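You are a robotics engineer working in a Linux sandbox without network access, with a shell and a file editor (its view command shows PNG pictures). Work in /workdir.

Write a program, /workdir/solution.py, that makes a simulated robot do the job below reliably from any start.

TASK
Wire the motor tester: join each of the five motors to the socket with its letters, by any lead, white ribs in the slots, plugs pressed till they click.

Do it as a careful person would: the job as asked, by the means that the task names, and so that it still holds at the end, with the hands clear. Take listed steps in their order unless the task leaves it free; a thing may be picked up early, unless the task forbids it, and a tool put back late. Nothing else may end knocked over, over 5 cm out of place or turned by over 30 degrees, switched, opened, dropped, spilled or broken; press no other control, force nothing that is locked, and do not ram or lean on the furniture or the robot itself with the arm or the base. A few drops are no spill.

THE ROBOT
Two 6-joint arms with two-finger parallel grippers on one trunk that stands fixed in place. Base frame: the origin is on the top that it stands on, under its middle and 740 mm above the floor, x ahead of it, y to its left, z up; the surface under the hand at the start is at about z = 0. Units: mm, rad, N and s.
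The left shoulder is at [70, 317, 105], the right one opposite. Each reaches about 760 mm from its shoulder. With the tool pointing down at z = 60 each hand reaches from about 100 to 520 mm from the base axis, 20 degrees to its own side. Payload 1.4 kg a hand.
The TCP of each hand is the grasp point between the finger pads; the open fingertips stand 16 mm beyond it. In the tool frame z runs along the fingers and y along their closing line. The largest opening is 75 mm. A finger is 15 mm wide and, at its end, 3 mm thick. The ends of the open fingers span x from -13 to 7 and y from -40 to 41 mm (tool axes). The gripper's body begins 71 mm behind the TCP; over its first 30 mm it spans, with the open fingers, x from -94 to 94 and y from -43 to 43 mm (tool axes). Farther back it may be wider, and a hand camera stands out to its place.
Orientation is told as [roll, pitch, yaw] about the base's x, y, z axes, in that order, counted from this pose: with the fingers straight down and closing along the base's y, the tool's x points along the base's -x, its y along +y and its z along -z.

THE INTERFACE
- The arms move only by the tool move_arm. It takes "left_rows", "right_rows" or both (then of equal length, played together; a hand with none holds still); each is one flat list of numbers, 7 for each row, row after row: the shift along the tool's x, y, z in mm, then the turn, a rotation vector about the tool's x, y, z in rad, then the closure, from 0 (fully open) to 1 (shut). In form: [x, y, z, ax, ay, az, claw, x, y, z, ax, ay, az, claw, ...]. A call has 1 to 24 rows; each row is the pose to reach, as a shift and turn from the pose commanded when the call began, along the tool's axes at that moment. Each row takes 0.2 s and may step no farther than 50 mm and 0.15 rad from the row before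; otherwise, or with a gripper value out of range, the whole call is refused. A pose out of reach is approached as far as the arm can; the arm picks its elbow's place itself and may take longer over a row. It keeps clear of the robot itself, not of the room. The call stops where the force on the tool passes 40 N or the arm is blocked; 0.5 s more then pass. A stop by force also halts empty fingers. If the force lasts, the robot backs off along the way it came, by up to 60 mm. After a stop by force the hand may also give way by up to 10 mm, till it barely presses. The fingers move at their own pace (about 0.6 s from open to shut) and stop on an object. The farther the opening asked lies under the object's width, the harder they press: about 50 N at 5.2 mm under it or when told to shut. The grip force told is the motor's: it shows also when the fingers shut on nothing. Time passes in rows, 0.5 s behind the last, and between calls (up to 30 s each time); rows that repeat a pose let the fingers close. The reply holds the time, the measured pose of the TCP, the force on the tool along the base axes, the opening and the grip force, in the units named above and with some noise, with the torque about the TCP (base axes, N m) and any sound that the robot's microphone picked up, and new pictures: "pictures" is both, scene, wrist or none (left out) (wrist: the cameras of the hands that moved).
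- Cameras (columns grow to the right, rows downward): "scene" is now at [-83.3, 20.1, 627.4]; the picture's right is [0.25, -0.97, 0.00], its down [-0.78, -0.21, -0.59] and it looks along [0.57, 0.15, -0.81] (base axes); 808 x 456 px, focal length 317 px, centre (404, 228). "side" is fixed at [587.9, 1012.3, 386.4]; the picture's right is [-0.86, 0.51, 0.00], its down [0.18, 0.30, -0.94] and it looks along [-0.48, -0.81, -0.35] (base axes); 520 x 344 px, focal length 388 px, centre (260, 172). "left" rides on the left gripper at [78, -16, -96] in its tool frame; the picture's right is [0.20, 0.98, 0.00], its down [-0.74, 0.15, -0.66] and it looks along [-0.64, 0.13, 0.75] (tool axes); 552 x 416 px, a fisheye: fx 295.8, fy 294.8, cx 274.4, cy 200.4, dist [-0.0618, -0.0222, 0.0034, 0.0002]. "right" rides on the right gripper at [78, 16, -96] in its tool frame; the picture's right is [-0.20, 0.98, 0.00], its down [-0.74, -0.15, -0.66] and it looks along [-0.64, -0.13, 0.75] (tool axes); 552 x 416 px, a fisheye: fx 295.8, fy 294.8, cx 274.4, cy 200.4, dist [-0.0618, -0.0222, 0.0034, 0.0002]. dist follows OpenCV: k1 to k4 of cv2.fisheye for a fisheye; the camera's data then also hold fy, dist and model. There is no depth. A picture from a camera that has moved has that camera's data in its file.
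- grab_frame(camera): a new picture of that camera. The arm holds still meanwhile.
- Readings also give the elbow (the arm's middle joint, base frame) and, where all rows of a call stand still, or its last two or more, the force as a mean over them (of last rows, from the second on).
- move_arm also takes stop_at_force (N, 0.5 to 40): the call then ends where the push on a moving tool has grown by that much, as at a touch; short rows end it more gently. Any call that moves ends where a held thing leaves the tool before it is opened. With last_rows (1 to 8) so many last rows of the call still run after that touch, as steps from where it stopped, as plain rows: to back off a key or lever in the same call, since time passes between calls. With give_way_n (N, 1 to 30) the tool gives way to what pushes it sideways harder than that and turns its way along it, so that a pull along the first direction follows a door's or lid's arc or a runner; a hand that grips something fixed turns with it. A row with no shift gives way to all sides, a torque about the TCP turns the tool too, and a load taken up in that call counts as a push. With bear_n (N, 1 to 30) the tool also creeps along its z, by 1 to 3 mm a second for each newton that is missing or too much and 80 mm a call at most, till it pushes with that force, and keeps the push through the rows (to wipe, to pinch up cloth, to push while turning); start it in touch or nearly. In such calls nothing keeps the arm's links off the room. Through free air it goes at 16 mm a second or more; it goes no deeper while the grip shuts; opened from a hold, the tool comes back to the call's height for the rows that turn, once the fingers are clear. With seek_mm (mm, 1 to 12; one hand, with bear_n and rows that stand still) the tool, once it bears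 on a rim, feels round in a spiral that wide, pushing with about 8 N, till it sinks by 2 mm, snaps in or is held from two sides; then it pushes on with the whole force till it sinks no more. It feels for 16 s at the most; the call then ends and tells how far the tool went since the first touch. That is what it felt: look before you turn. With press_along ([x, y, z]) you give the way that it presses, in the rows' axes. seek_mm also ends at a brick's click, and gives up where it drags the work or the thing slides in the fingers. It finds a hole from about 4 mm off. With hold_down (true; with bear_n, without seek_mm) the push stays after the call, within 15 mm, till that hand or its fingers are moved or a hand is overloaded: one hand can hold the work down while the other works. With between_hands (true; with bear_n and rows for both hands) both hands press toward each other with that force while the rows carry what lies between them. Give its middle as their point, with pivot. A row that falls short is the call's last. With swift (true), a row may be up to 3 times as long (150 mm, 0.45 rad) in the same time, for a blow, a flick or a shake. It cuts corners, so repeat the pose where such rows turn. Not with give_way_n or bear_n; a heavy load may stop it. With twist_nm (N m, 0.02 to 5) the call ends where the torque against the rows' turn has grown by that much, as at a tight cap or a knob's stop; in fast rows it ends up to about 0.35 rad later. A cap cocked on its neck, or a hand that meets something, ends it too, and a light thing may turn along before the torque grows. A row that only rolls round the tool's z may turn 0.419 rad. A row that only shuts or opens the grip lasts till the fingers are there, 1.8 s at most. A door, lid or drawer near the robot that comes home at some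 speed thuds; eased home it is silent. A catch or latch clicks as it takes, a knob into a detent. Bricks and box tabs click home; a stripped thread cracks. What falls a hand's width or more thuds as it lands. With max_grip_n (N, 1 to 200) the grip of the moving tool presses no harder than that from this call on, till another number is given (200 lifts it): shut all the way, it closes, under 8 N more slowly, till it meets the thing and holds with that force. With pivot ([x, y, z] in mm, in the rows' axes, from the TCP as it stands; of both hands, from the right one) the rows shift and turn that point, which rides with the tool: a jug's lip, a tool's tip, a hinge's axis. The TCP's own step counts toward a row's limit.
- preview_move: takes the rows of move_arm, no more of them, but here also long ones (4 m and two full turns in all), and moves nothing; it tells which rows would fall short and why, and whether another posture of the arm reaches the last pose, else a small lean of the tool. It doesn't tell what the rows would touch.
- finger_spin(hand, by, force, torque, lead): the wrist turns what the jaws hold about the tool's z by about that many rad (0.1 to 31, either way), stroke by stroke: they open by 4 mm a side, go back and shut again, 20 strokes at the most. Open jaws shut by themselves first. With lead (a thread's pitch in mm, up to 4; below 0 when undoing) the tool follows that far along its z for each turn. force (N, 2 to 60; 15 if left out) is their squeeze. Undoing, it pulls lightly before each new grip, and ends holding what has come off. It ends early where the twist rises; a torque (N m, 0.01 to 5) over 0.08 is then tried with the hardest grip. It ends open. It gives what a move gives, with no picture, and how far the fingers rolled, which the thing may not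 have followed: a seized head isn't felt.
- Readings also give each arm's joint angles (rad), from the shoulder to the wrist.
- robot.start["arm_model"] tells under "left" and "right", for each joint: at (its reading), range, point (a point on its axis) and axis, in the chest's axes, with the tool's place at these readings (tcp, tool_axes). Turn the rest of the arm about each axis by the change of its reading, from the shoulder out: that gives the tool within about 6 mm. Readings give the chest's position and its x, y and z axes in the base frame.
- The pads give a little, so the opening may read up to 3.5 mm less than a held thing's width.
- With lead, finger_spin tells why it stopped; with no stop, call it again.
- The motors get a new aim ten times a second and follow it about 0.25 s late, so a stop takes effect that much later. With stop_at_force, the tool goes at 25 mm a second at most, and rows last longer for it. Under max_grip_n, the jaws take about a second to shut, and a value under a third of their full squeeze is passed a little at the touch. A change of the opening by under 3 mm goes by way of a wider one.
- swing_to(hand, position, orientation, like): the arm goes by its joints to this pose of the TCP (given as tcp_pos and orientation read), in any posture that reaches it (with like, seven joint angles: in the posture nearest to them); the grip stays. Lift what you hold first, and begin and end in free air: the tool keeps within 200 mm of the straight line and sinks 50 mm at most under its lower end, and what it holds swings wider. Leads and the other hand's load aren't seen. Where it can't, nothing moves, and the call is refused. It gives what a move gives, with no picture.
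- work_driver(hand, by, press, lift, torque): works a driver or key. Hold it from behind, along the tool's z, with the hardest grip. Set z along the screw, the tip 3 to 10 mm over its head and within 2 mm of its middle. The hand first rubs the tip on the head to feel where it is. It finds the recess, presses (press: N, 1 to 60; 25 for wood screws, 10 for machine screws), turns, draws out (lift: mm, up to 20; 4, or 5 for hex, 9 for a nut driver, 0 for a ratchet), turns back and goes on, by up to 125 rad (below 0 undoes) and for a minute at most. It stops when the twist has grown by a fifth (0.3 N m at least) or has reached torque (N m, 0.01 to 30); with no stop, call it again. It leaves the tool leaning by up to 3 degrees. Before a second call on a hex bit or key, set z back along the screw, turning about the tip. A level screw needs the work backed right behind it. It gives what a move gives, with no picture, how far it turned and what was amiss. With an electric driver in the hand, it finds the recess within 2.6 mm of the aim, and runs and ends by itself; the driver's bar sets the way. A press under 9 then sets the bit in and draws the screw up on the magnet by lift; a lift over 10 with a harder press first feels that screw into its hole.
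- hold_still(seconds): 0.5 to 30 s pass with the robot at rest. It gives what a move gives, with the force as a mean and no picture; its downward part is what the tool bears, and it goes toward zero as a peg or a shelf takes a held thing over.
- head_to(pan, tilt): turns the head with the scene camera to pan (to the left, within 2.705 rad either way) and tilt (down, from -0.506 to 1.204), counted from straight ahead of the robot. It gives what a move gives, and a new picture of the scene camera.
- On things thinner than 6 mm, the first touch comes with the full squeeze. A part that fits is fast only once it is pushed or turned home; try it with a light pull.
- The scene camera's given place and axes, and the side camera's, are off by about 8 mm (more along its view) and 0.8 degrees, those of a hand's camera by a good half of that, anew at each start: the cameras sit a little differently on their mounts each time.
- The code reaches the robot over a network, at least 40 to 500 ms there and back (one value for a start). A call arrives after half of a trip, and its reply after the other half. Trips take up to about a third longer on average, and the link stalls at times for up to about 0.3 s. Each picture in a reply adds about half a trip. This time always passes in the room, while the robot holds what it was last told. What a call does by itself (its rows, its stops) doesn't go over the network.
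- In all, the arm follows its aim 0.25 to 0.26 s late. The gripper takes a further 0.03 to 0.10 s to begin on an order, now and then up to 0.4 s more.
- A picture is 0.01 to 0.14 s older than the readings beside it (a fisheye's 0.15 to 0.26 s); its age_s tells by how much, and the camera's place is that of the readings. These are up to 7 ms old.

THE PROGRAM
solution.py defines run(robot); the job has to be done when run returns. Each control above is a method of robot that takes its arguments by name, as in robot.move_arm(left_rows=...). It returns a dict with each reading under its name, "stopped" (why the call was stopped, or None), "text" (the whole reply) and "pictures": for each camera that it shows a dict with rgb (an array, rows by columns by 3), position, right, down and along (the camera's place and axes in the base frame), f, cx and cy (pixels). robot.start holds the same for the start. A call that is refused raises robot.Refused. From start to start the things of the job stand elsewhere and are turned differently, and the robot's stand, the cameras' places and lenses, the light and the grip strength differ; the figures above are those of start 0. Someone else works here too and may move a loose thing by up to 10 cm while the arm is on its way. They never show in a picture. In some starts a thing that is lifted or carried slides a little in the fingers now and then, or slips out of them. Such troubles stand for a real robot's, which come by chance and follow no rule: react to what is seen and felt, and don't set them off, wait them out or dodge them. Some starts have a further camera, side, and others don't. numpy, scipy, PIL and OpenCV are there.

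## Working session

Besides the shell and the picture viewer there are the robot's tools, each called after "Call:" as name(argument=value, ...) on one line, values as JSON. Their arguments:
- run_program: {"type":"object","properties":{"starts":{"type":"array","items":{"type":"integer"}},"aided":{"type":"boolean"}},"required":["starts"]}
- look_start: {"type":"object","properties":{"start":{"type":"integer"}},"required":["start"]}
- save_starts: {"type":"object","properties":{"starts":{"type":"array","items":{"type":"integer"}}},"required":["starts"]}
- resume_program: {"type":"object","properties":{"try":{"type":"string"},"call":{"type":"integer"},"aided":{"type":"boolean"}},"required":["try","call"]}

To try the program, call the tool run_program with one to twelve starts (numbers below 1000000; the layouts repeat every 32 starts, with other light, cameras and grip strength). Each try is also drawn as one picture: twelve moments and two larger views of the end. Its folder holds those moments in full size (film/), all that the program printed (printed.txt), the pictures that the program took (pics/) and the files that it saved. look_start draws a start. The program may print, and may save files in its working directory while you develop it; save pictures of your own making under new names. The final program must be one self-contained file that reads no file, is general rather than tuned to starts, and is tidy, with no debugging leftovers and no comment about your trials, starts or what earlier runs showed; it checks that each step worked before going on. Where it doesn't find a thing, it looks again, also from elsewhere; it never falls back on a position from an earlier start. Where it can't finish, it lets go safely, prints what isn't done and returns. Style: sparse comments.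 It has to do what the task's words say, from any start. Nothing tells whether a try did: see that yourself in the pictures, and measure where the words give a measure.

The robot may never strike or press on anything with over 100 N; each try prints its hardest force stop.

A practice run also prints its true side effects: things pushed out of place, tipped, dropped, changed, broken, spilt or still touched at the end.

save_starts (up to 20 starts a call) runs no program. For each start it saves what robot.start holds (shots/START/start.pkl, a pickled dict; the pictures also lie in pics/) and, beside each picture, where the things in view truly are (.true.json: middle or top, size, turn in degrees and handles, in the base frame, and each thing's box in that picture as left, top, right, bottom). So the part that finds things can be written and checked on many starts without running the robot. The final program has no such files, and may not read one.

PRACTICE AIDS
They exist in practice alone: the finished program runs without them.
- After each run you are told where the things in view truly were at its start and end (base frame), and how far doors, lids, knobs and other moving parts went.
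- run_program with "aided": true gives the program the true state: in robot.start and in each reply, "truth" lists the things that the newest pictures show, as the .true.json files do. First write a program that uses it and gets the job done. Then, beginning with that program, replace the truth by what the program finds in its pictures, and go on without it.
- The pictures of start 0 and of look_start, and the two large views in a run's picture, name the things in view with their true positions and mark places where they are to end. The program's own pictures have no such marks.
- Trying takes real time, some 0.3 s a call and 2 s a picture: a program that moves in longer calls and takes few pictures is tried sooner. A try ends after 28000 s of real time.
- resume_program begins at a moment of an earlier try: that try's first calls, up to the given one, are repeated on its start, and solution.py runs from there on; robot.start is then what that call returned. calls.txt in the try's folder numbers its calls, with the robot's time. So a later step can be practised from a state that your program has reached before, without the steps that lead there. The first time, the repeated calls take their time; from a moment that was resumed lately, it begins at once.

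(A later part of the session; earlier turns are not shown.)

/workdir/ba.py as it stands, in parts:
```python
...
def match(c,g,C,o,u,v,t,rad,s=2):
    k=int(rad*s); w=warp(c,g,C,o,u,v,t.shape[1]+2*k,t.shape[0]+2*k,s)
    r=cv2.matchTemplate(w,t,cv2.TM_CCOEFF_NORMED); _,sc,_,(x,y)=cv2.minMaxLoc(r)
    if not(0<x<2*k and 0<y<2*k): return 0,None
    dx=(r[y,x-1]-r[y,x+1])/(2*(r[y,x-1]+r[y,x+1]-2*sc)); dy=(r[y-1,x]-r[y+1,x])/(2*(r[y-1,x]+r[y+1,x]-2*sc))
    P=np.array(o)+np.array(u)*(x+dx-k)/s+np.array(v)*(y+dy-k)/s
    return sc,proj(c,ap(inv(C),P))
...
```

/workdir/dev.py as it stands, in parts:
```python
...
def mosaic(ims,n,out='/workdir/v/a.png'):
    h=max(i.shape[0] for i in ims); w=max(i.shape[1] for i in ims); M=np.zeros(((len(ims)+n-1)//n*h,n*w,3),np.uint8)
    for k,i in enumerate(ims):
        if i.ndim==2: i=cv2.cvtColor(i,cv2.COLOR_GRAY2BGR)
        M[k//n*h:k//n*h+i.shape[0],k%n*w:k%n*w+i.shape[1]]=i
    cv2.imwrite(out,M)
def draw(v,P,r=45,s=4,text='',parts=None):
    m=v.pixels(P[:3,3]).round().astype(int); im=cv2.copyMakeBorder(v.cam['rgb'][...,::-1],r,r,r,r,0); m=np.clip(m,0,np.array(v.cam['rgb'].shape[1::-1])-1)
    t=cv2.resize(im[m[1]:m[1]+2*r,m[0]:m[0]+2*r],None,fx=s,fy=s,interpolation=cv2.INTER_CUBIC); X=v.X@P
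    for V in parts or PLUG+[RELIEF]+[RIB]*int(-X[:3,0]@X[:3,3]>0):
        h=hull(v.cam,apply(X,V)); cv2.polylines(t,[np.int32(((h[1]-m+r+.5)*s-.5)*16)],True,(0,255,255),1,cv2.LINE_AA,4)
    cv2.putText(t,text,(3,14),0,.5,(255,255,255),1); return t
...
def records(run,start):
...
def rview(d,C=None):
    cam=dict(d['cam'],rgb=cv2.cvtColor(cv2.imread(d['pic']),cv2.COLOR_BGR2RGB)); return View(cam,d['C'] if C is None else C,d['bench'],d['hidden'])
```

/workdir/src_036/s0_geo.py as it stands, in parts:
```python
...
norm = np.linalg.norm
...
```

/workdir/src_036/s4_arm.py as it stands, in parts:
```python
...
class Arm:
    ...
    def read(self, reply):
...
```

```bash
cd /workdir; W=330 ./T 037 1 8 9 13 30
```

```text
### 1
b[m0] t141 c40 P1<-22 235 10 y-112 t90> G3.87 s100r1 !! lies badly
o[] t313 c96 P2 G0.28 s85r0 s85<61 -282 6 y158 t90> s85 THUD short[54.3 -249 199.2] !! the held thing left the tool
o[] t344 c107 P2 G0.48 s90r0 s90<68 -275 6 y167 t90> s90 THUD short[61.5 -238.5 200.3] !! the held thing left the tool
o[m4] t449 c140 P3 G1.6 s70r2 s70<23 -310 9 y152 t79> s70r2 wt26> s27r2 wt38> s31r2 !! is held the wrong way lay [-1.8 -324 40.5] [-.6 -.7 .4] False
g[] t829 c269 P3 G2.03 s90r2#114#115 s90<63 253 6 y-2 t90> !! something is in the way of the hand
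g[] t864 c280 P3 G2.67 s95r2#119 s95<63 253 6 y-2 t90>k10 !! something is in the way of the hand
g[] t898 c291 P3 G3.08 s90r2#124 s90<63 253 6 y-2 t90>k-10 !! something is in the way of the hand
g[] t933 c302 P3 G3.46 s100r2#129 s100<63 253 6 y-2 t90>k-10 !! something is in the way of the hand
g[] t966 c313 P3 G3.84 s95r2#134#135 s95<63 253 6 y-2 t90>k20 !! something is in the way of the hand
g[] t999 c324 P3 G4.37 s90r2#139 s90<63 253 6 y-2 t90>k-20 !! something is in the way of the hand
y[m4] t1317 c423 P0 END seated 9 t 1322.9
### 8
r[m0] t443 c176 P3 G0.91 s75r1 s100<-23 255 8 y150 t89> s100r2 m0.68#74 wt142> s-1r2 m0.65#75 lay [18 302.6 17.5] [.5 -.7 -.5] True !! had to be turned over
g[] t615 c242 P3<-18 197 10 y-108 t87> !! is out of reach
g[] t633 c246 P3<5 211 9 y-162 t70> G6.74 s-105r0 unusable#102#103 !! MOVED
g[] t662 c254 P3 G3.35 s90r1#107#108 s95<-11 203 8 y-109 t90>k-10 !! something is in the way of the hand
g[] t698 c266 P3 G0.85 s95r1 s80<-12 201 10 y-108 t89>k20 !! something is in the way of the hand
g[] t722 c275 P3 G1.57 s95r1 s100<-9 199 11 y-16 t102>k-10 !! something is in the way of the hand
g[] t747 c284 P3 G6.71 s-70r0 unusable#123 s-100<-11 198 8 y-104 t90>k10 !! something is in the way of the hand
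g[] t773 c296 P3 G1.86 s90r1#129#130 s90<19 213 8 y-177 t76> !! the fingers closed to .0 mm
g[] t802 c307 P3 G2.31 s50r2#134#135#136 s65<25 212 7 y173 t84> s65r2 + wt8> t-12 s-19r2 !! is held the wrong way lay [45.3 252 30] [.4 -.8 -.5] False
g[m0] t934 c357 P3 G2.53 s90r2 s90<-9 204 7 y121 t90> s90r2 wt25> s18r2 lay [-42.1 280.4 17.5] [.6 -.6 -.5] True !! had to be turned over
g[m0] t995 c379 P3 G2.57 s65r2 s65<-9 197 12 y-174 t66>k-10 s65r2 wt28> s22r2 wt50> s27r2 wt62> s27r2 !! is held the wrong way lay [57.8 320.7 36.7] [-.5 .8 .4] False
g[m0] t1121 c425 P3 G1.57 s65r2 s65<55 247 10 y129 t73> s65r2 wt23> s6r2 lay [14.8 302.3 17.5] [.5 -.7 -.5] True !! had to be turned over
g[m0] t1186 c448 P2<4 294 11 y169 t72> G5.1 s-65r2 unusable !! lies badly
g[m0] t1237 c467 P1<41 244 9 y-125 t80> G5.76 s-75r1 unusable !! lies badly
g[m0] t1283 c485 P3 G2.39 s55r2 s55<-20 215 13 y165 t61> s55r2 wt15> s4r2 lay [-104.8 248.5 17.5] [.6 -.5 -.5] True !! had to be turned over
y[] t1337 c505 P0 END seated 7 t 1343.0
### 9
b[m0] t92 c34 P3 G2.09 s80r2 s75<-26 238 8 y156 t88>k20 s75r3 wt22> s2r3 m2 l1.5 NO[-0 -0 -2] s6r3 s6r3 m1S l1.2 NO[0 -1 -1] s5r3 m1 l2.7 NO[-4 -0 -8] s5r3 m1 l1.2 NO[-0 -0 -1] s5r3 s5r3 m2S l.9 NO[1 -0 -1] s3r3
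g[m0] t568 c229 P3 G0.93 s75r1 s75<-27 250 8 y-130 t90>k10 s75r1 wt23> s6r1 m3 l5.5 NO[-3 -1 -10] s14r1 m2 l.4 NO[-0 2 -0] s11r1 s11r1 m4S l2.9 OK
r[m0] t768 c313 P2 G1.58 s75r1 s75<-23 248 9 y-116 t90>k20 s75r1 short[61.1 175.3 58.2] !! the held thing left the tool
y[m4] t952 c387 P3 G1.71 s80r2 s85<16 -304 9 y151 t78> stalled 18.5 !! the fingers closed to 18.5 mm
y[m4] t990 c400 P3 G1.99 s70r2 s70<17 -304 9 y151 t78> s70r2 wt19> s18r2 lay [17.1 -301.8 17.5] [.6 .6 -.5] True short[11.3 -298.2 26.6] !! out of reach
y[m4] t1100 c442 P3 G1.5 s65r2 s65<-9 -229 9 y29 t78> s65r2 wt16> s5r2 lay [-43.7 -285.8 17.5] [.6 .6 -.5] True !! had to be turned over
y[m4] t1164 c465 P3 G1.5 s65r2 s65<-44 -259 12 y-72 t66> s65r2 wt16> s-5r2 lay [70.9 -303.5 17.5] [.5 .7 -.5] True !! had to be turned over
y[m4] t1229 c486 P3 G1.5 s65r2 s65<36 -275 14 y-66 t78> stalled 19.6 !! the fingers closed to 19.6 mm
y[m4] t1263 c499 P0 POP !! the fingers stand 3.1 mm1 apart
y[m4] t1328 c526 P0 END seated 9 t 1333.0
### 13
r[m0] t433 c165 P3 G1.74 s70r2 s70<48 334 8 y13 t84> s70r2 wt24> s33r2 wt49> s38r2 wt75> t-10 s33r2 !! is held the wrong way lay [-5.9 323.8 37.6] [-.5 .8 .4] False
r[m0] t531 c199 P3 G1.61 s70r2 s80<1 299 11 y94 t72> s80r2 wt25> s17r2 lay [-35.8 275.4 17.5] [.6 -.6 -.5] True !! had to be turned over
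r[m0] t601 c223 P1<29 259 10 y109 t90> G7.36 s-85r2 unusable !! lies badly
r[m0] t655 c241 P1<40 244 10 y111 t90> G7.73 s-80r1 unusable !! lies badly
r[m0] t702 c259 P3<67 253 9 y144 t80> G2.09 s75r1 !! MOVED
r[m0] t731 c266 P3<67 253 9 y144 t80> G0.67 s75r3 !! MOVED
r[m0] t800 c291 P3<67 250 10 y150 t75> G1.68 s85r1 !! MOVED
r[m0] t833 c299 P3 G2.34 s65r2 s65<68 250 9 y150 t78> s65r2 wt16> s3r2 lay [70.2 304.8 17.5] [.4 -.7 -.5] True !! had to be turned over
r[m0] t901 c322 P3 G0.94 s55r1 s65<73 267 12 y-122 t70> stalled 18.5 !! the fingers closed to 18.5 mm
r[m0] t982 c352 P3 G1.6 s65r2 s65<35 248 14 y-115 t77> s65r2 wt14> s-11r2 lay [-104.1 269 17.5] [.6 -.5 -.5] True !! had to be turned over
r[m0] t1048 c373 P3<-69 252 14 y-42 t81> G5.65 s-65r1 unusable !! lies badly
r[m0] t1064 c377 P0 POP s-2 thr[-100 270] s-3 m1 !! the fingers stand 6.9 mm1 apart
r[] t1103 c392 P1 G1.17 s50r0 s50<57 140 76 y-89> s50 short[66.3 181.5 54.3] !! the held thing left the tool
r[] t1136 c405 P2<72 176 40 y39 t71> G0.73 s65r0#158 !! is not where it was
y[] t1302 c466 P0 END seated 6 t 1308.3
### 30
r[m0] t617 c242 P3<6 228 13 y80 t63> G4.26 s80r2 !! lies badly
r[m0] t682 c264 P3 G1.71 s80r2 s80<4 307 8 y27 t84> s80r2 wt27> s34r2 wt59> s46r2 wt77> t-10 s42r2 !! is held the wrong way lay [-4.2 319.8 33.5] [-.6 .7 .4] False
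r[m0] t783 c299 P3 G2.47 s90r2 s100<8 261 9 y107 t90> s100r2 wt33> s20r2 wt47> s31r2 wt53> s31r2 !! is held the wrong way lay [-59.8 297.6 34.6] [-.7 .6 .4] False
r[m0] t919 c347 P3 G2.27 s85r2 s85<-7 260 10 y115 t85>k10 stalled 18.0 !! the fingers closed to 18.0 mm
r[m0] t957 c361 P3 G2.86 s90r2 s100<-8 260 10 y118 t86>k10 !! something is in the way of the hand
r[m0] t1028 c386 P3 G2.41 s85r2 s85<-16 267 10 y108 t84>k-10 stalled 19.8 !! the fingers closed to 19.5 mm
r[m0] t1069 c401 P3 G2.44 s75r2 s70<-14 267 10 y113 t85> s70r3 wt32> s33r3 wt61> s49r3 !! is held the wrong way lay [57.2 321.9 31.9] [-.5 .8 .4] False
y[m4] t1355 c508 P0 END seated 9 t 1359.4
```

```bash
cd /workdir; ls runs | tail -20; ls runs/037* | head -30; cat t75.py | head -50; sed -n 1,60p lg3.py
```

```text
035_start6
035_start7
036_start10
036_start14
036_start2
036_start30
036_start6
036_start7
037_start0
037_start1
037_start11
037_start12
037_start13
037_start15
037_start22
037_start30
037_start4
037_start7
037_start8
037_start9
runs/037_start0:
calls.txt
film
film.png
log.txt
pics
printed.txt
snap000.jpg
snap001.jpg
snap002.jpg
snap003.jpg
snap004.jpg
snap005.jpg
snap006.jpg
snap007.jpg
snap008.jpg
snap009.jpg
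snap010.jpg
snap011.jpg
snap012.jpg
snap013.jpg
snap014.jpg
snap015.jpg
snap016.jpg
snap017.jpg
snap018.jpg
snap019.jpg
snap020.jpg
snap021.jpg
snap022.jpg
from dev import *
import re
# hover picture after each throw and the outcome
run=sys.argv[1]; ims=[]
for a in sys.argv[2:]:
    s,t=a.split(':'); L=open(f'runs/{run}_start{s}/log.txt').read().split('\n== ')
    k=next(i for i,b in enumerate(L) if re.search(r' t %s\.'%t,b.split('\n')[0])); b=L[k]; b=b[b.index('  throw'):]
    n=int(re.search(r'snap (\d+)',b)[1]); R=records(run,int(s)); d=R[n]
    pre=[l for l in L[k].split('\n') if l.startswith('  held')]
    print(a,[re.findall(r'<\[(.*?)\] (y-?\d+ t\d+)',l) for l in pre[1:3]])
    im=cv2.imread(d['pic']); im=(255*(im/255.)**.75).astype(np.uint8); cv2.putText(im,a,(4,16),0,.55,(0,0,255),2); ims.append(im[:300])
mosaic(ims,3)
import sys,re,subprocess
for s in sys.argv[2:]:
    print('###',s)
    for l in subprocess.run(['python3','lg2.py',sys.argv[1],s],capture_output=True,text=True).stdout.split('\n'):
        if not l: continue
        Ps=re.findall(r' \| P\[[^|]*?(<[^>]*>)?#\d+',l); n=len(Ps)
        l=re.sub(r' \| P\[[^|#]*#\d+','',l); l=re.sub(r' first \S+ \[[^\]]*\]( T\[[^\]]*\])?','',l); l=re.sub(r'piv\[[^\]]*\]','piv',l)
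        l=re.sub(r' throw \[(\S+ \S+) 145\] \[[^\]]*\]',r' thr[\1]',l); l=re.sub(r' m\([^)]*\)',' m',l); l=l.replace(' m m m',' mmm').replace(' m m',' mm'); l=re.sub(r' felt (\S+) lag.*?mid \[[^\]]*\]',r' f\1',l); l=re.sub(r' creep lag \[[^\]]*\] err \[[^\]]*\]','',l); l=re.sub(r' light (\S+) \[[^\]]*\]',r' l\1',l); l=re.sub(r'( H\S+( m0\.\d+)?(\(T[^)]*\))?)+ m\b',' m',l)
        l=re.sub(r'== (\w)\w+ \S+ \S+ \S+ (\[[^\]]*\]) t (\d+)\S* call (\d+)',r'\1\2 t\3 c\4 '+f'P{n}'+(Ps[-1] if Ps and ' down' not in l else ''),l)
        l=l.replace('the plug ','').replace('has moved to where it cannot be taken this way','MOVED').replace('; the commanded pose is now the measured one','').replace(' |','')
        print(l[:420])
```

```bash
cd /workdir; cat > t77.py <<'E'
# every throw: chirality at the pick of A, side, throw, and how B came to lie
import re,glob,numpy as np,sys
def vec(s): return np.array([float(x) for x in s.split()])
rows=[]
for d in sorted(glob.glob('runs/03[1-7]_start*')):
    try: L=open(d+'/log.txt').read().split('\n== ')
    except: continue
    chir={}
    for i,b in enumerate(L):
        head=b.split('\n')[0]; m=re.match(r"\('(\w+)'",head)
        if not m or '  throw' not in b: continue
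        col=m[1]; t=float(re.search(r' t ([\d.]+)',head)[1])
        pre=b[:b.index('  throw')]
        th=vec(re.search(r'throw \[(.*?)\]',b)[1]); side=np.sign(th[1])
        dn=[l for l in pre.split('\n') if l.startswith('  down')]
        nr=[l for l in pre.split('\n') if l.startswith('  near')]
        c='re'
        if dn and nr:
            v=[vec(x) for x in re.findall(r'\[(.*?)\]',nr[-1])[:3]]; T=[vec(x) for x in re.findall(r'<\[(.*?)\]',nr[-1])]
            if len(T)==2:
                o=max(T,key=lambda q:np.linalg.norm(q-v[0]))-v[0]; y=np.cross(v[1],v[2]); c='%+d'%(o@y*side)
            else: c='?'
            c+=' A(%d,%d)'%(v[0][0],v[0][1])
        if 'pressed True' not in b or i+1>=len(L): continue
        nb=L[i+1]
        if not nb.startswith("('%s'"%col): continue
        pl=[l for l in nb.split('\n') if l.startswith('  plug')]
        if not pl: continue
        v=[vec(x) for x in re.findall(r'\[(.*?)\]',pl[-1])[:3]]; p,n,r=v; M=np.array([1,side,1]); p,n,r=p*M,n*M,r*M
        al=np.degrees(np.arctan2(p[1]-140,p[0]-55)); be=np.degrees(np.arctan2(n[1],n[0]))%360
        print(d[5:],'t%4d'%t,col[0],'L' if side>0 else 'R','%-20s'%c,'thr(%d,%d)'%(th[0],abs(th[1])),'B(%4d,%4d,%2d)'%tuple(p),'al%4d be%4d dip%3d ribup %+.1f'%(al,be,np.degrees(np.arcsin(-n[2])),r[2]),'DOWN'*int(r[2]<-.6),'UP'*int(r[2]>.6))
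E
python3 t77.py > t77.txt; wc -l t77.txt; grep -c DOWN t77.txt; grep -c UP t77.txt; grep DOWN t77.txt; echo; grep ' re ' t77.txt
```

```text
137 t77.txt
34
6
035_start15 t 257 b L re                   thr(-85,255) B( -37, 266, 8) al 125 be 216 dip  0 ribup -0.9 DOWN 
035_start30 t 182 b L re                   thr(-85,255) B( -19, 235, 5) al 127 be 156 dip  0 ribup -1.0 DOWN 
035_start30 t 241 b L re                   thr(-85,255) B(-121, 241, 6) al 150 be 209 dip  0 ribup -0.9 DOWN 
036_start10 t 909 r L re                   thr(-85,255) B( -32, 255, 7) al 127 be 216 dip  0 ribup -0.9 DOWN 
036_start10 t 976 r L re                   thr(-70,285) B( -58, 204, 7) al 150 be 246 dip  0 ribup -0.9 DOWN 
036_start10 t1041 r L re                   thr(-120,225) B( -71, 237, 8) al 142 be 225 dip  0 ribup -0.7 DOWN 
036_start10 t1103 r L re                   thr(-30,280) B(  38, 312, 7) al  95 be 174 dip  0 ribup -1.0 DOWN 
036_start10 t1161 r L re                   thr(-100,270) B( -61, 253, 8) al 135 be 216 dip  0 ribup -0.8 DOWN 
036_start10 t1225 r L re                   thr(-85,235) B( -58, 254, 8) al 134 be 216 dip  0 ribup -0.7 DOWN 
036_start10 t1285 r L re                   thr(-85,255) B( -63, 247, 8) al 137 be 216 dip  0 ribup -0.7 DOWN 
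036_start10 t1379 r L re                   thr(-70,285) B( -22, 234, 8) al 129 be 233 dip  0 ribup -0.8 DOWN 
036_start6 t 194 o R +44 A(66,-260)       thr(-85,235) B(  36, 310, 5) al  96 be  95 dip  0 ribup -1.0 DOWN 
036_start6 t 384 o R re                   thr(-85,255) B( -98, 215, 5) al 153 be 156 dip  0 ribup -1.0 DOWN 
036_start6 t 456 o R re                   thr(-70,285) B(  66, 292, 5) al  85 be  84 dip  0 ribup -1.0 DOWN 
036_start6 t 520 o R re                   thr(-120,225) B( -88, 233, 6) al 146 be 143 dip  0 ribup -1.0 DOWN 
037_start0 t 370 r L +43 A(-67,234)       thr(-85,255) B( -27, 226, 9) al 133 be 130 dip 17 ribup -1.0 DOWN 
037_start0 t 908 r L re                   thr(-70,285) B(  41, 234, 9) al  98 be 156 dip 17 ribup -0.9 DOWN 
037_start0 t1073 r L re                   thr(-30,280) B(  63, 218,10) al  83 be  77 dip 17 ribup -0.9 DOWN 
037_start1 t 375 o R +50 A(72,-265)       thr(-85,235) B(  23, 308, 7) al 100 be 122 dip 11 ribup -1.0 DOWN 
037_start12 t  19 b L +42 A(-13,244)       thr(-85,235) B( -21, 245, 8) al 126 be 150 dip  5 ribup -0.7 DOWN 
037_start13 t 366 r L +43 A(-90,239)       thr(-85,235) B(  48, 333, 6) al  92 be 101 dip  5 ribup -1.0 DOWN 
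037_start13 t 660 r L re                   thr(-70,285) B(  66, 251, 9) al  84 be 237 dip  5 ribup -0.8 DOWN 
037_start13 t 762 r L re                   thr(-120,225) B(  67, 249,10) al  83 be 246 dip 17 ribup -0.8 DOWN 
037_start13 t 940 r L re                   thr(-30,280) B(  35, 246,12) al 100 be 341 dip 23 ribup -0.9 DOWN 
037_start15 t 350 b L +40 A(-49,228)       thr(-85,255) B(  -1, 253, 5) al 116 be 113 dip  0 ribup -1.0 DOWN 
037_start30 t 636 r L re                   thr(-85,235) B(   4, 306, 6) al 106 be 119 dip  5 ribup -1.0 DOWN 
037_start30 t 878 r L re                   thr(-85,255) B(  -7, 259, 8) al 117 be 209 dip  5 ribup -0.9 DOWN 
037_start30 t 992 r L re                   thr(-70,285) B( -15, 265, 9) al 119 be 203 dip  5 ribup -0.9 DOWN 
037_start8 t 861 g L -17 A(1,245)         thr(-85,235) B(  -9, 204, 6) al 135 be 209 dip  0 ribup -1.0 DOWN 
037_start8 t1082 g L re                   thr(-85,255) B(  55, 246, 9) al  90 be 220 dip 17 ribup -0.9 DOWN 
037_start8 t1242 g L re                   thr(-120,225) B( -20, 215,13) al 134 be 243 dip 30 ribup -0.8 DOWN 
037_start9 t  28 b L +42 A(-12,248)       thr(-85,235) B( -26, 238, 8) al 129 be 156 dip  5 ribup -0.9 DOWN 
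037_start9 t 889 y R +44 A(-169,-144)     thr(-85,235) B(  16, 303, 8) al 103 be 122 dip 11 ribup -1.0 DOWN 
037_start9 t1057 y R re                   thr(-85,255) B(  -8, 229, 8) al 125 be 246 dip 11 ribup -1.0 DOWN 

035_start0 t 139 r L re                   thr(-85,255) B(   7, 301, 8) al 106 be 126 dip  5 ribup +0.1  
035_start14 t 155 b L re                   thr(-85,255) B(-114, 264, 6) al 143 be 156 dip  0 ribup +1.0  UP
035_start15 t 121 b L re                   thr(-85,255) B( -56, 244, 7) al 136 be 156 dip  5 ribup +0.1  
035_start15 t 257 b L re                   thr(-85,255) B( -37, 266, 8) al 125 be 216 dip  0 ribup -0.9 DOWN 
035_start30 t 182 b L re                   thr(-85,255) B( -19, 235, 5) al 127 be 156 dip  0 ribup -1.0 DOWN 
035_start30 t 241 b L re                   thr(-85,255) B(-121, 241, 6) al 150 be 209 dip  0 ribup -0.9 DOWN 
035_start6 t 129 r L re                   thr(-85,255) B( -23, 322, 9) al 113 be 135 dip 11 ribup +0.1  
036_start10 t 909 r L re                   thr(-85,255) B( -32, 255, 7) al 127 be 216 dip  0 ribup -0.9 DOWN 
036_start10 t 976 r L re                   thr(-70,285) B( -58, 204, 7) al 150 be 246 dip  0 ribup -0.9 DOWN 
036_start10 t1041 r L re                   thr(-120,225) B( -71, 237, 8) al 142 be 225 dip  0 ribup -0.7 DOWN 
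036_start10 t1103 r L re                   thr(-30,280) B(  38, 312, 7) al  95 be 174 dip  0 ribup -1.0 DOWN 
036_start10 t1161 r L re                   thr(-100,270) B( -61, 253, 8) al 135 be 216 dip  0 ribup -0.8 DOWN 
036_start10 t1225 r L re                   thr(-85,235) B( -58, 254, 8) al 134 be 216 dip  0 ribup -0.7 DOWN 
036_start10 t1285 r L re                   thr(-85,255) B( -63, 247, 8) al 137 be 216 dip  0 ribup -0.7 DOWN 
036_start10 t1379 r L re                   thr(-70,285) B( -22, 234, 8) al 129 be 233 dip  0 ribup -0.8 DOWN 
036_start10 t1441 r L re                   thr(-120,225) B( -57, 221,11) al 144 be 233 dip-11 ribup +0.2  
036_start14 t  91 b L re                   thr(-85,255) B( -96, 261, 9) al 141 be 161 dip 11 ribup +0.9  UP
036_start2 t 237 o R re                   thr(-85,255) B( -22, 200, 9) al 142 be 168 dip  0 ribup +0.3  
036_start2 t 309 o R re                   thr(-70,285) B( -26, 224,11) al 133 be 156 dip-11 ribup +0.2  
036_start6 t 384 o R re                   thr(-85,255) B( -98, 215, 5) al 153 be 156 dip  0 ribup -1.0 DOWN 
036_start6 t 456 o R re                   thr(-70,285) B(  66, 292, 5) al  85 be  84 dip  0 ribup -1.0 DOWN 
036_start6 t 520 o R re                   thr(-120,225) B( -88, 233, 6) al 146 be 143 dip  0 ribup -1.0 DOWN 
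036_start6 t 591 o R re                   thr(-30,280) B( -31, 259, 9) al 125 be 147 dip  0 ribup -0.3  
037_start0 t 533 r L re                   thr(-85,235) B(  27, 251, 9) al 104 be  11 dip -5 ribup +0.0  
037_start0 t 716 r L re                   thr(-85,255) B(  52, 205,10) al  92 be 299 dip -5 ribup -0.1  
037_start0 t 908 r L re                   thr(-70,285) B(  41, 234, 9) al  98 be 156 dip 17 ribup -0.9 DOWN 
037_start0 t1016 r L re                   thr(-120,225) B(  24, 212, 8) al 113 be  84 dip  0 ribup -0.0  
037_start0 t1073 r L re                   thr(-30,280) B(  63, 218,10) al  83 be  77 dip 17 ribup -0.9 DOWN 
037_start0 t1132 r L re                   thr(-100,270) B(  34, 222, 9) al 104 be  90 dip  0 ribup -0.6  
037_start0 t1217 r L re                   thr(-85,255) B(  29, 212,11) al 109 be  84 dip -5 ribup -0.4  
037_start1 t 146 b L re                   thr(-85,255) B(  36, 338, 8) al  95 be 113 dip  5 ribup +0.1  
037_start11 t 475 g L re                   thr(-85,255) B(  -5, 313, 8) al 109 be 126 dip  5 ribup -0.4  
037_start12 t 108 b L re                   thr(-85,255) B(  13, 296, 8) al 104 be 126 dip  5 ribup -0.0  
037_start13 t 611 r L re                   thr(-85,255) B(  39, 243, 9) al  98 be  18 dip  5 ribup +0.6  
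037_start13 t 660 r L re                   thr(-70,285) B(  66, 251, 9) al  84 be 237 dip  5 ribup -0.8 DOWN 
037_start13 t 762 r L re                   thr(-120,225) B(  67, 249,10) al  83 be 246 dip 17 ribup -0.8 DOWN 
037_start13 t 940 r L re                   thr(-30,280) B(  35, 246,12) al 100 be 341 dip 23 ribup -0.9 DOWN 
037_start15 t 545 b L re                   thr(-85,235) B( 131, 256, 8) al  56 be 108 dip  0 ribup +0.1  
037_start30 t 636 r L re                   thr(-85,235) B(   4, 306, 6) al 106 be 119 dip  5 ribup -1.0 DOWN 
037_start30 t 878 r L re                   thr(-85,255) B(  -7, 259, 8) al 117 be 209 dip  5 ribup -0.9 DOWN 
037_start30 t 992 r L re                   thr(-70,285) B( -15, 265, 9) al 119 be 203 dip  5 ribup -0.9 DOWN 
037_start30 t1152 r L re                   thr(-120,225) B(   0, 277,13) al 112 be 192 dip 23 ribup -0.5  
037_start4 t 113 b L re                   thr(-85,255) B(  25, 324, 8) al  98 be 113 dip  5 ribup +0.0  
037_start7 t 124 b L re                   thr(-85,255) B(  -6, 279, 5) al 113 be 135 dip  0 ribup +1.0  UP
037_start8 t1082 g L re                   thr(-85,255) B(  55, 246, 9) al  90 be 220 dip 17 ribup -0.9 DOWN 
037_start8 t1199 g L re                   thr(-70,285) B(  39, 245,10) al  98 be  49 dip 17 ribup +0.0  
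037_start8 t1242 g L re                   thr(-120,225) B( -20, 215,13) al 134 be 243 dip 30 ribup -0.8 DOWN 
037_start9 t1057 y R re                   thr(-85,255) B(  -8, 229, 8) al 125 be 246 dip 11 ribup -1.0 DOWN 
```

```bash
cd /workdir; grep -v ' re ' t77.txt | sed 's/_start/_/; s/thr(-85,235)//; s/  */ /g' | sort -k4,5 -s | awk '{print}' | cut -c1-100
```

```text
037_1 t1035 g L +23 A(90,264) B( -29, 252, 8) al 126 be 150 dip 0 ribup -0.0 
036_14 t1172 r L +39 A(-168,221) B( -42, 248, 7) al 131 be 156 dip -5 ribup -0.0 
037_13 t1156 g L +42 A(151,257) B( -14, 249, 9) al 122 be 156 dip 0 ribup +0.4 
036_14 t1353 o R +44 A(118,-213) thr(-45,235) B( 21, 270, 8) al 104 be 135 dip 0 ribup -0.0 
036_6 t1157 y R +46 A(-126,-235) B( -24, 253, 8) al 124 be 150 dip 0 ribup +0.0 
037_7 t1083 o R +46 A(141,-260) B( -5, 247, 8) al 119 be 150 dip 0 ribup +0.1 
035_10 t 30 b L +44 A(6,245) B( -28, 237, 8) al 130 be 150 dip 0 ribup -0.0 
035_14 t 18 b L +25 A(2,229) B( -59, 231, 8) al 141 be 161 dip 5 ribup -0.4 
035_15 t 23 b L +40 A(-49,229) B( -16, 254,10) al 121 be 156 dip 0 ribup +0.5 
035_22 t 19 b L +43 A(8,232) B( -22, 235, 9) al 129 be 156 dip 5 ribup -0.2 
035_28 t 18 b L +43 A(8,222) B( -12, 238,11) al 124 be 150 dip-11 ribup +0.3 
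035_3 t 16 b L +45 A(-76,214) B( -22, 244, 7) al 126 be 150 dip 0 ribup -0.1 
035_30 t 17 b L +42 A(-39,234) B( -5, 270, 8) al 114 be 138 dip 0 ribup +0.0 
035_5 t 31 b L +44 A(-23,228) B( -1, 282, 8) al 111 be 135 dip-11 ribup -0.2 
036_10 t 30 b L +44 A(7,244) B( -26, 237, 8) al 130 be 156 dip 0 ribup +0.1 
036_14 t 18 b L +28 A(2,229) B( -11, 225,11) al 127 be 156 dip-11 ribup +0.6 
036_2 t 18 b L +41 A(16,264) B( -14, 232, 9) al 126 be 156 dip -5 ribup +0.8 UP
036_6 t 19 b L +42 A(18,240) B( -7, 263,11) al 116 be 143 dip-11 ribup +0.3 
037_0 t 29 b L +43 A(24,235) thr(-85,255) B( -19, 207, 9) al 137 be 174 dip 5 ribup +0.2 
037_1 t 76 b L +42 A(-3,279) B( -22, 236,11) al 128 be 156 dip -5 ribup +0.5 
037_11 t 31 b L +44 A(6,224) B( -26, 239, 8) al 129 be 150 dip 0 ribup +0.3 
037_12 t 19 b L +42 A(-13,244) B( -21, 245, 8) al 126 be 150 dip 5 ribup -0.7 DOWN 
037_13 t 29 b L +43 A(-4,236) B( -26, 237,11) al 130 be 156 dip-11 ribup +0.4 
037_15 t 350 b L +40 A(-49,228) thr(-85,255) B( -1, 253, 5) al 116 be 113 dip 0 ribup -1.0 DOWN 
037_22 t 19 b L +43 A(9,231) B( -26, 233, 9) al 131 be 156 dip 5 ribup -0.2 
037_30 t 21 b L +42 A(-38,234) thr(-85,255) B( -20, 208,10) al 137 be 174 dip 11 ribup -0.3 
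037_4 t 44 b L +46 A(23,241) B( -13, 236,12) al 125 be 156 dip-11 ribup +0.5 
037_7 t 22 b L +27 A(2,255) B( 27, 279, 7) al 101 be 143 dip -5 ribup +1.0 UP
037_8 t 28 b L +42 A(23,255) B( -70, 263, 9) al 135 be 156 dip 0 ribup -0.3 
037_9 t 28 b L +42 A(-12,248) B( -26, 238, 8) al 129 be 156 dip 5 ribup -0.9 DOWN 
036_10 t 392 g L +44 A(109,223) B( -25, 256, 8) al 124 be 150 dip 0 ribup +0.0 
036_2 t 617 g L +43 A(183,228) B( -19, 253, 9) al 123 be 150 dip -5 ribup +0.1 
036_6 t 993 g L +44 A(164,232) B( 0, 276, 8) al 112 be 135 dip -5 ribup +0.0 
037_11 t 401 g L +44 A(84,270) B( -21, 234, 9) al 129 be 156 dip -5 ribup +0.8 UP
037_12 t 694 g L +36 A(99,262) B( -21, 258, 8) al 122 be 147 dip -5 ribup +0.0 
037_15 t 22 g L +39 A(32,230) thr(-85,255) B( -15, 212,10) al 134 be 161 dip -5 ribup +0.2 
037_22 t 683 g L -44 A(159,229) B( -23, 212, 8) al 137 be 150 dip 0 ribup +0.0 
037_30 t 384 g L +43 A(69,220) thr(-85,255) B( -14, 218,10) al 131 be 161 dip-11 ribup +0.2 
037_4 t 721 g L +44 A(175,249) B( -7, 244, 8) al 120 be 150 dip 0 ribup -0.1 
037_7 t 904 g L +37 A(32,375) B( 20, 264, 7) al 105 be 135 dip 0 ribup -0.0 
037_8 t 861 g L -17 A(1,245) B( -9, 204, 6) al 135 be 209 dip 0 ribup -1.0 DOWN 
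037_9 t 504 g L +43 A(108,262) B( -26, 250, 7) al 126 be 156 dip 0 ribup +0.0 
035_10 t 251 o R +44 A(-84,-233) B( -23, 258, 6) al 123 be 150 dip 0 ribup -0.0 
035_2 t 204 o R +44 A(20,-234) B( -25, 229, 7) al 131 be 161 dip 0 ribup +0.2 
035_28 t 243 o R +46 A(0,-257) B( -19, 243, 7) al 125 be 156 dip 0 ribup +0.2 
035_5 t 213 o R +44 A(13,-226) B( -18, 246, 9) al 124 be 156 dip 0 ribup +0.2 
036_10 t 204 o R +45 A(-82,-234) B( -26, 266, 7) al 122 be 150 dip 0 ribup +0.0 
036_2 t 167 o R +43 A(19,-235) B( -31, 224,11) al 135 be 156 dip -5 ribup +0.4 
036_6 t 194 o R +44 A(66,-260) B( 36, 310, 5) al 96 be 95 dip 0 ribup -1.0 DOWN 
037_0 t 191 o R +44 A(83,-252) thr(-85,255) B( -45, 263, 7) al 129 be 156 dip 0 ribup +0.0 
037_1 t 375 o R +50 A(72,-265) B( 23, 308, 7) al 100 be 122 dip 11 ribup -1.0 DOWN 
037_11 t 204 o R +46 A(117,-234) B( 0, 312, 6) al 107 be 126 dip 0 ribup -0.0 
037_12 t 292 o R +42 A(33,-232) B( 7, 286, 7) al 108 be 135 dip 0 ribup +0.0 
037_13 t 182 o R +45 A(100,-240) B( 0, 289, 7) al 110 be 135 dip 0 ribup +0.0 
037_15 t 180 o R +43 A(21,-218) thr(-85,255) B( -51, 327,10) al 119 be 135 dip 5 ribup -0.1 
037_22 t 228 o R +45 A(38,-264) B( 1, 287, 6) al 109 be 135 dip 0 ribup +0.0 
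037_30 t 193 o R +45 A(66,-257) thr(-85,255) B( 34, 331, 6) al 96 be 119 dip 0 ribup +0.0 
037_4 t 263 o R +45 A(7,-266) thr(-65,235) B( 4, 290, 5) al 108 be 135 dip 0 ribup +0.0 
037_8 t 199 o R +44 A(56,-236) B( 15, 293, 6) al 104 be 131 dip 0 ribup +0.0 
037_9 t 328 o R +46 A(113,-227) thr(-75,235) B( 9, 297, 6) al 106 be 126 dip 0 ribup +0.0 
035_0 t 29 r L +43 A(-67,233) B( -47, 246, 9) al 133 be 161 dip 5 ribup +0.3 
035_2 t 18 r L +45 A(-71,221) B( -24, 250, 7) al 125 be 150 dip 0 ribup -0.0 
035_6 t 19 r L +43 A(-96,222) B( 0, 270, 9) al 112 be 147 dip 5 ribup +0.3 
036_10 t 582 r L +45 A(-147,184) B( -27, 252,10) al 126 be 150 dip -5 ribup +0.4 
036_2 t 444 r L +44 A(-71,222) B( -23, 260, 8) al 123 be 143 dip 0 ribup +0.0 
036_6 t 759 r L +42 A(-97,222) B( -6, 285, 7) al 112 be 135 dip 0 ribup -0.1 
037_0 t 370 r L +43 A(-67,234) thr(-85,255) B( -27, 226, 9) al 133 be 130 dip 17 ribup -1.0 DOWN 
037_1 t 642 r L +40 A(-74,224) B( -5, 234, 9) al 122 be 143 dip 0 ribup +0.3 
037_11 t 642 r L +44 A(-154,162) B( 25, 314, 9) al 99 be 119 dip -5 ribup -0.3 
037_12 t 518 r L +40 A(-107,225) B( -21, 260, 7) al 122 be 147 dip 0 ribup +0.0 
037_13 t 366 r L +43 A(-90,239) B( 48, 333, 6) al 92 be 101 dip 5 ribup -1.0 DOWN 
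037_15 t 683 r L +45 A(-189,200) thr(-85,255) B( -16, 247,10) al 123 be 122 dip 17 ribup -0.2 
037_22 t 441 r L +43 A(-179,181) B( -26, 245,11) al 127 be 150 dip-11 ribup +0.4 
037_30 t 549 r L +44 A(-155,152) thr(-85,255) B( 5, 228,12) al 119 be 139 dip 30 ribup -0.6 
037_4 t 446 r L +45 A(-63,220) B( -18, 257, 7) al 121 be 147 dip 0 ribup -0.1 
037_7 t 713 r L +43 A(-83,249) B( 16, 306, 9) al 102 be 122 dip-11 ribup -0.3 
037_8 t 379 r L +46 A(-114,211) B( -24, 255, 8) al 124 be 150 dip 0 ribup -0.1 
037_9 t 710 r L +41 A(-179,151) B( -22, 248, 9) al 125 be 150 dip -5 ribup +0.2 
035_22 t 225 y R +46 A(-87,-233) B( 0, 312, 9) al 107 be 126 dip 11 ribup -0.1 
035_3 t 178 y R +47 A(-140,-226) thr(-45,235) B( 25, 299,10) al 100 be 119 dip-11 ribup -0.4 
036_14 t 230 y R +45 A(-81,-272) thr(-65,235) B( 11, 281, 6) al 107 be 135 dip 0 ribup -0.0 
036_2 t 770 y R +42 A(-135,-190) B( -44, 238, 8) al 135 be 161 dip 0 ribup +0.1 
037_11 t 856 y R +44 A(-184,-116) B( -3, 299, 7) al 110 be 126 dip -5 ribup -0.1 
037_12 t 863 y R +45 A(-57,-220) B( 0, 305, 6) al 108 be 126 dip -5 ribup +0.0 
037_15 t 936 y R +46 A(-66,-273) thr(-85,255) B( -15, 275, 7) al 117 be 143 dip 0 ribup -0.1 
037_22 t 921 y R +47 A(-87,-234) B( 1, 303, 6) al 108 be 131 dip 0 ribup +0.0 
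037_4 t 881 y R +45 A(-131,-247) thr(-55,235) B( 16, 302, 6) al 103 be 126 dip 0 ribup -0.0 
037_7 t 356 y R -42 A(-131,-261) B( -1, 199,13) al 133 be 153 dip 30 ribup -0.4 
037_9 t 889 y R +44 A(-169,-144) B( 16, 303, 8) al 103 be 122 dip 11 ribup -1.0 DOWN 
```

```bash
cd /workdir; ./X 037 1 829 870 | grep -v '^go\|^fix' | head -40; cat x_land.py | head -40; grep -n "SOLIDS" -A8 src/s2_board.py | head -40
```

```text
== ('green', ('motor', 0), ('box', 2), 1) [] t 829.9 call 269
plug [69 261.2 8.8] nose [-1 0.1 -0] rib [-0 -0.4 -0.9] 0.64 [0.0] <[63 253 6] y-2 t90> <[89 267 6] y-22 t90> # 111
plug [69.8 262.2 6.3] nose [-1 0.1 -0] rib [0 -0.2 -1] 0.62 [0.0, 0.0] <[63 253 6] y-2 t90> <[89 267 6] y-22 t90> # 112
plug [69.9 262.4 7.2] nose [-1 0.1 -0] rib [0 -0.2 -1] 0.6 [0.0, 0.0, 0.0] <[63 253 6] y-2 t90> <[89 267 6] y-22 t90> # 113
grasp 2.03 90 2 True
near [70.6 261.4 7.4] [-1 0.1 -0] [0 -0.2 -1] 0.65 gap -0.1 <[63 253 6] y-2 t90> <[89 267 6] y-22 t90> # 114
near [71.3 260.2 7.7] [-1 0.1 -0.1] [0.1 -0.2 -1] 0.69 gap 0.0 <[63 253 6] y-2 t90> <[89 265 6] y-19 t90> # 115
down [-0.4 3.4 10.6] [16.3 0 10.1] 90 axis [0.1 -0.2 -1] [2.9, 2.4, 8.7] <[63 253 6] y-2 t90> <[89 265 6] y-20 t90>
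skew 0
!! something is in the way of the hand
== ('green', ('motor', 0), ('box', 2), 1) [] t 864.2 call 280
plug [70.2 260.9 8.9] nose [-0.9 0.1 -0.4] rib [0.3 -0.1 -0.9] 0.64 [0.0] <[63 253 6] y-2 t90> <[89 265 6] y-19 t90> # 116
plug [70 260.7 7] nose [-1 0.1 0] rib [-0 -0.2 -1] 0.61 [0.0, 0.0] <[63 253 6] y-2 t90> <[89 265 6] y-19 t90> # 117
plug [69.6 261.4 8.3] nose [-1 0.1 0] rib [-0.1 -0.2 -1] 0.6 [0.0, 0.0, 0.0] <[63 253 6] y-2 t90> <[89 265 6] y-19 t90> # 118
grasp 2.67 95 2 True
near [70.5 261.5 7.7] [-1 0.1 0] [-0 -0.2 -1] 0.68 gap -0.0 <[63 253 6] y-2 t90> <[89 265 6] y-19 t90> # 119
near [69.8 261.8 7.6] [-1 0.1 0] [-0 -0.1 -1] 0.7 gap -0.0 <[63 253 6] y-2 t90> <[89 265 6] y-19 t90> # 120
down [0.7 1.7 10.7] [16.5 0 10.1] 95 axis [0.1 -0.1 -1] [1.9, 2.2, 9.5] <[63 253 6] y-2 t90> <[89 265 6] y-19 t90>
skew 10
!! something is in the way of the hand
def run(robot):
    job = Wiring(robot); arm=job.arm
    try:
        key=int(abs(robot.start['left_tcp_pos'][0]*10+robot.start['right_tcp_pos'][1]*10))
        jobs=job.assign(); colour,motor,box,side=jobs[key%2]; socket=END_SOCKETS[side]; job.throws[colour]=key//2%4
        print(colour)
        for k in range(6):
            dbg('==',(colour,motor,box,side),job.sockets_of(colour),'t',arm.reply['clock'],'call',ncall())
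            try:
                if job.sockets_of(colour): job.move(socket,socket)
                else: job.plug_in(colour,socket)
                v=(job.throws[colour]-1)%4
                found=job.examine(colour,job.sightings[colour][0]) if job.sightings[colour] else []
                for P,views in found:
                    c=job.plan.choose(P,box)
                    dbg('  land',v,side,P[:3,3],'nose',P[:3,2],'rib',P[:3,0],len(views),c and (round(c[0],2),round(deg(c[1].swing)),c[1].roll,c[2]))
                if not found: dbg('  land',v,side,'none',truth(job,colour))
            except (Failed,Blocked) as e:
                dbg('  !!',e); job.recover(colour)
    except TimeUp: pass
    except Exception: import traceback; dbg(traceback.format_exc()); print('CRASH')
    finish(job)
21:SOLIDS = np.array([[(-115, -180, -9), (122, 180, 6)], [(-101, -132.5, 0), (-34, 132.5, 30)]]
22-                  + [[(42, y - 22, 0), (85, y + 22, 52)] for y in range(-140, 141, 70)]
23-                  + [[(85, y - 6, 24), (106, y + 6, 36)] for y in range(-140, 141, 70)]
24-                  + [[p - (6.8, 9.3, 11), p + (6.8, 9.3, 0)] for p in SOCKETS.values()], float)
25-
26-
27-def support(P, margin=0.0):
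28-    """Height of the bench, plate, box or motor under each point."""
29:    over = ((P[:, None, :2] > SOLIDS[:7, 0, :2] + margin) & (P[:, None, :2] < SOLIDS[:7, 1, :2] - margin)).all(-1)
30:    return (over * SOLIDS[:7, 1, 2]).max(1)
31-
32-
33-def stencil(width, height, shapes):
34-    """Grey picture, PX pixels to the mm, of (polygon in mm, grey) shapes."""
35-    W, H = round(width * PX), round(height * PX)
36-    im = np.zeros((H * 8, W * 8), np.uint8)
37-    for polygon, grey in shapes:
38-        cv2.fillPoly(im, [np.int32(np.round(np.array(polygon) * [8 * PX, -8 * PX] + [W * 4 - 0.5, H * 4 - 0.5]))], grey)
```

```bash
cd /workdir; cat full.py; cat at.py; cat dev.py
```

```text
from dev import *
# full.py RUN start:snap ... -> v/a.png (whole wrist pictures)
ims=[]
for a in sys.argv[2:]:
    s,n=a.split(':'); d=records(sys.argv[1],int(s))[int(n)]; im=cv2.imread(d['pic']); im=(255*(im/255.)**.75).astype(np.uint8); cv2.putText(im,a,(4,16),0,.6,(0,0,255),2); ims.append(im)
mosaic(ims,3 if len(ims)>4 else 2)
from dev import *
# at.py RUN start:time[:k] ... -> whole wrist pictures, the k-th snap at or after that time
ims=[]; cache={}
for a in sys.argv[2:]:
    s,t,*k=a.split(':'); R=cache.setdefault(s,None) or records(sys.argv[1],int(s)); cache[s]=R
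    i=next(i for i,d in enumerate(R) if d['clock']>=float(t))+int((k or [0])[0]); d=R[i]
    im=cv2.imread(d['pic']); im=(255*(im/255.)**.75).astype(np.uint8); cv2.putText(im,f"{s} #{i} t{d['clock']:.0f} {d['text']}",(4,16),0,.55,(0,0,255),2); ims.append(im[:340])
mosaic(ims,3 if len(ims)>4 else 2)
import glob,json,pickle,sys,time
for f in sorted(glob.glob('/workdir/src/s[0-9]*.py'))+['/workdir/src/dbg.py']: exec(compile(open(f).read(),f,'exec'))
def load(p):
    p=p.replace('.png','')
    c=json.load(open(p+'.json')); c['rgb']=cv2.cvtColor(cv2.imread(p+'.png'),cv2.COLOR_BGR2RGB); return c
def mosaic(ims,n,out='/workdir/v/a.png'):
    h=max(i.shape[0] for i in ims); w=max(i.shape[1] for i in ims); M=np.zeros(((len(ims)+n-1)//n*h,n*w,3),np.uint8)
    for k,i in enumerate(ims):
        if i.ndim==2: i=cv2.cvtColor(i,cv2.COLOR_GRAY2BGR)
        M[k//n*h:k//n*h+i.shape[0],k%n*w:k%n*w+i.shape[1]]=i
    cv2.imwrite(out,M)
def draw(v,P,r=45,s=4,text='',parts=None):
    m=v.pixels(P[:3,3]).round().astype(int); im=cv2.copyMakeBorder(v.cam['rgb'][...,::-1],r,r,r,r,0); m=np.clip(m,0,np.array(v.cam['rgb'].shape[1::-1])-1)
    t=cv2.resize(im[m[1]:m[1]+2*r,m[0]:m[0]+2*r],None,fx=s,fy=s,interpolation=cv2.INTER_CUBIC); X=v.X@P
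    for V in parts or PLUG+[RELIEF]+[RIB]*int(-X[:3,0]@X[:3,3]>0):
        h=hull(v.cam,apply(X,V)); cv2.polylines(t,[np.int32(((h[1]-m+r+.5)*s-.5)*16)],True,(0,255,255),1,cv2.LINE_AA,4)
    cv2.putText(t,text,(3,14),0,.5,(255,255,255),1); return t
def dbg(*a): print(*a)
class Fake:
    class Refused(Exception): pass
    def __init__(s,k): s.start=pickle.load(open(f'/workdir/shots/{k}/start.pkl','rb'))
    def swing_to(s,**a): return s.start
def fake(k):
    B=pickle.load(open('/workdir/boards.pkl','rb'))[k]; B=B[-1] if isinstance(B,tuple) else B
    arm=Arm(Fake(k),B); return arm,Planner(arm,{}),B
def true_plugs(k,B):
    out={}
    for f in glob.glob(f'/workdir/shots/{k}/pics/*.true.json'):
        for t in json.load(open(f))['things']:
            if t['name'].endswith('lead plug'):
                y=rad(t['yaw']); out[(t['name'].split()[0],tuple(t['centre']))]=inv(B)@pose(axes(UP,[np.sin(y),-np.cos(y),0]),np.array(t['centre'])+[0,0,.3])
    return out
def mkview(d,C=None):
    cam=dict(d['cam'],rgb=cv2.imdecode(d['png'],1)); return View(cam,d['C'] if C is None else C,d['bench'],d['hidden'])
def perr(P,T):
    c,yaw,tilt=min(T,key=lambda t:norm(t[0]-P[:3,3])); w=-P[:3,1]; y=rad(yaw)
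    return P[:3,3]-c, deg(np.arccos(-P[2,2]))-tilt, deg(np.arcsin(np.clip(w@[-np.sin(y),np.cos(y),0],-1,1))), w@[np.cos(y),np.sin(y),0]
def records(run,start):
    out=[]; f=open(f'/workdir/runs/{run}_start{start}/views.pkl','rb')
    while True:
        try: out.append(pickle.load(f))
        except EOFError: break
    pics=sorted(glob.glob(f'/workdir/runs/{run}_start{start}/pics/*_left.json')); pos=np.array([json.load(open(p))['position'] for p in pics])
    B=pickle.load(open('/workdir/boards.pkl','rb'))[start%32]; B=B[-1] if isinstance(B,tuple) else B
    O=np.r_[np.round((B[:2,3]-[297,270])/50)*50+[297,270],0]
    for d in out:
        k=np.argmin(norm(pos-d['cam']['position'],axis=1)); d['pic']=pics[k][:-5]+'.png'
        tj=pics[k][:-5]+'.true.json'
        d['O']=O
    return out
def rview(d,C=None):
    cam=dict(d['cam'],rgb=cv2.cvtColor(cv2.imread(d['pic']),cv2.COLOR_BGR2RGB)); return View(cam,d['C'] if C is None else C,d['bench'],d['hidden'])
```

```bash
cd /workdir; python3 - <<'E'
from dev import *
ims=[]
for s,n in [(1,111),(1,112),(1,113),(1,115),(8,107),(8,109)]:
    d=records('037',s)[n]; v=rview(d); t=draw(v,d['P'],r=70,s=3,text=f'{s}:{n} '+d['text']); ims.append((255*(t/255.)**.75).astype(np.uint8))
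mosaic(ims,3)
E
```

```text
(no output)
```

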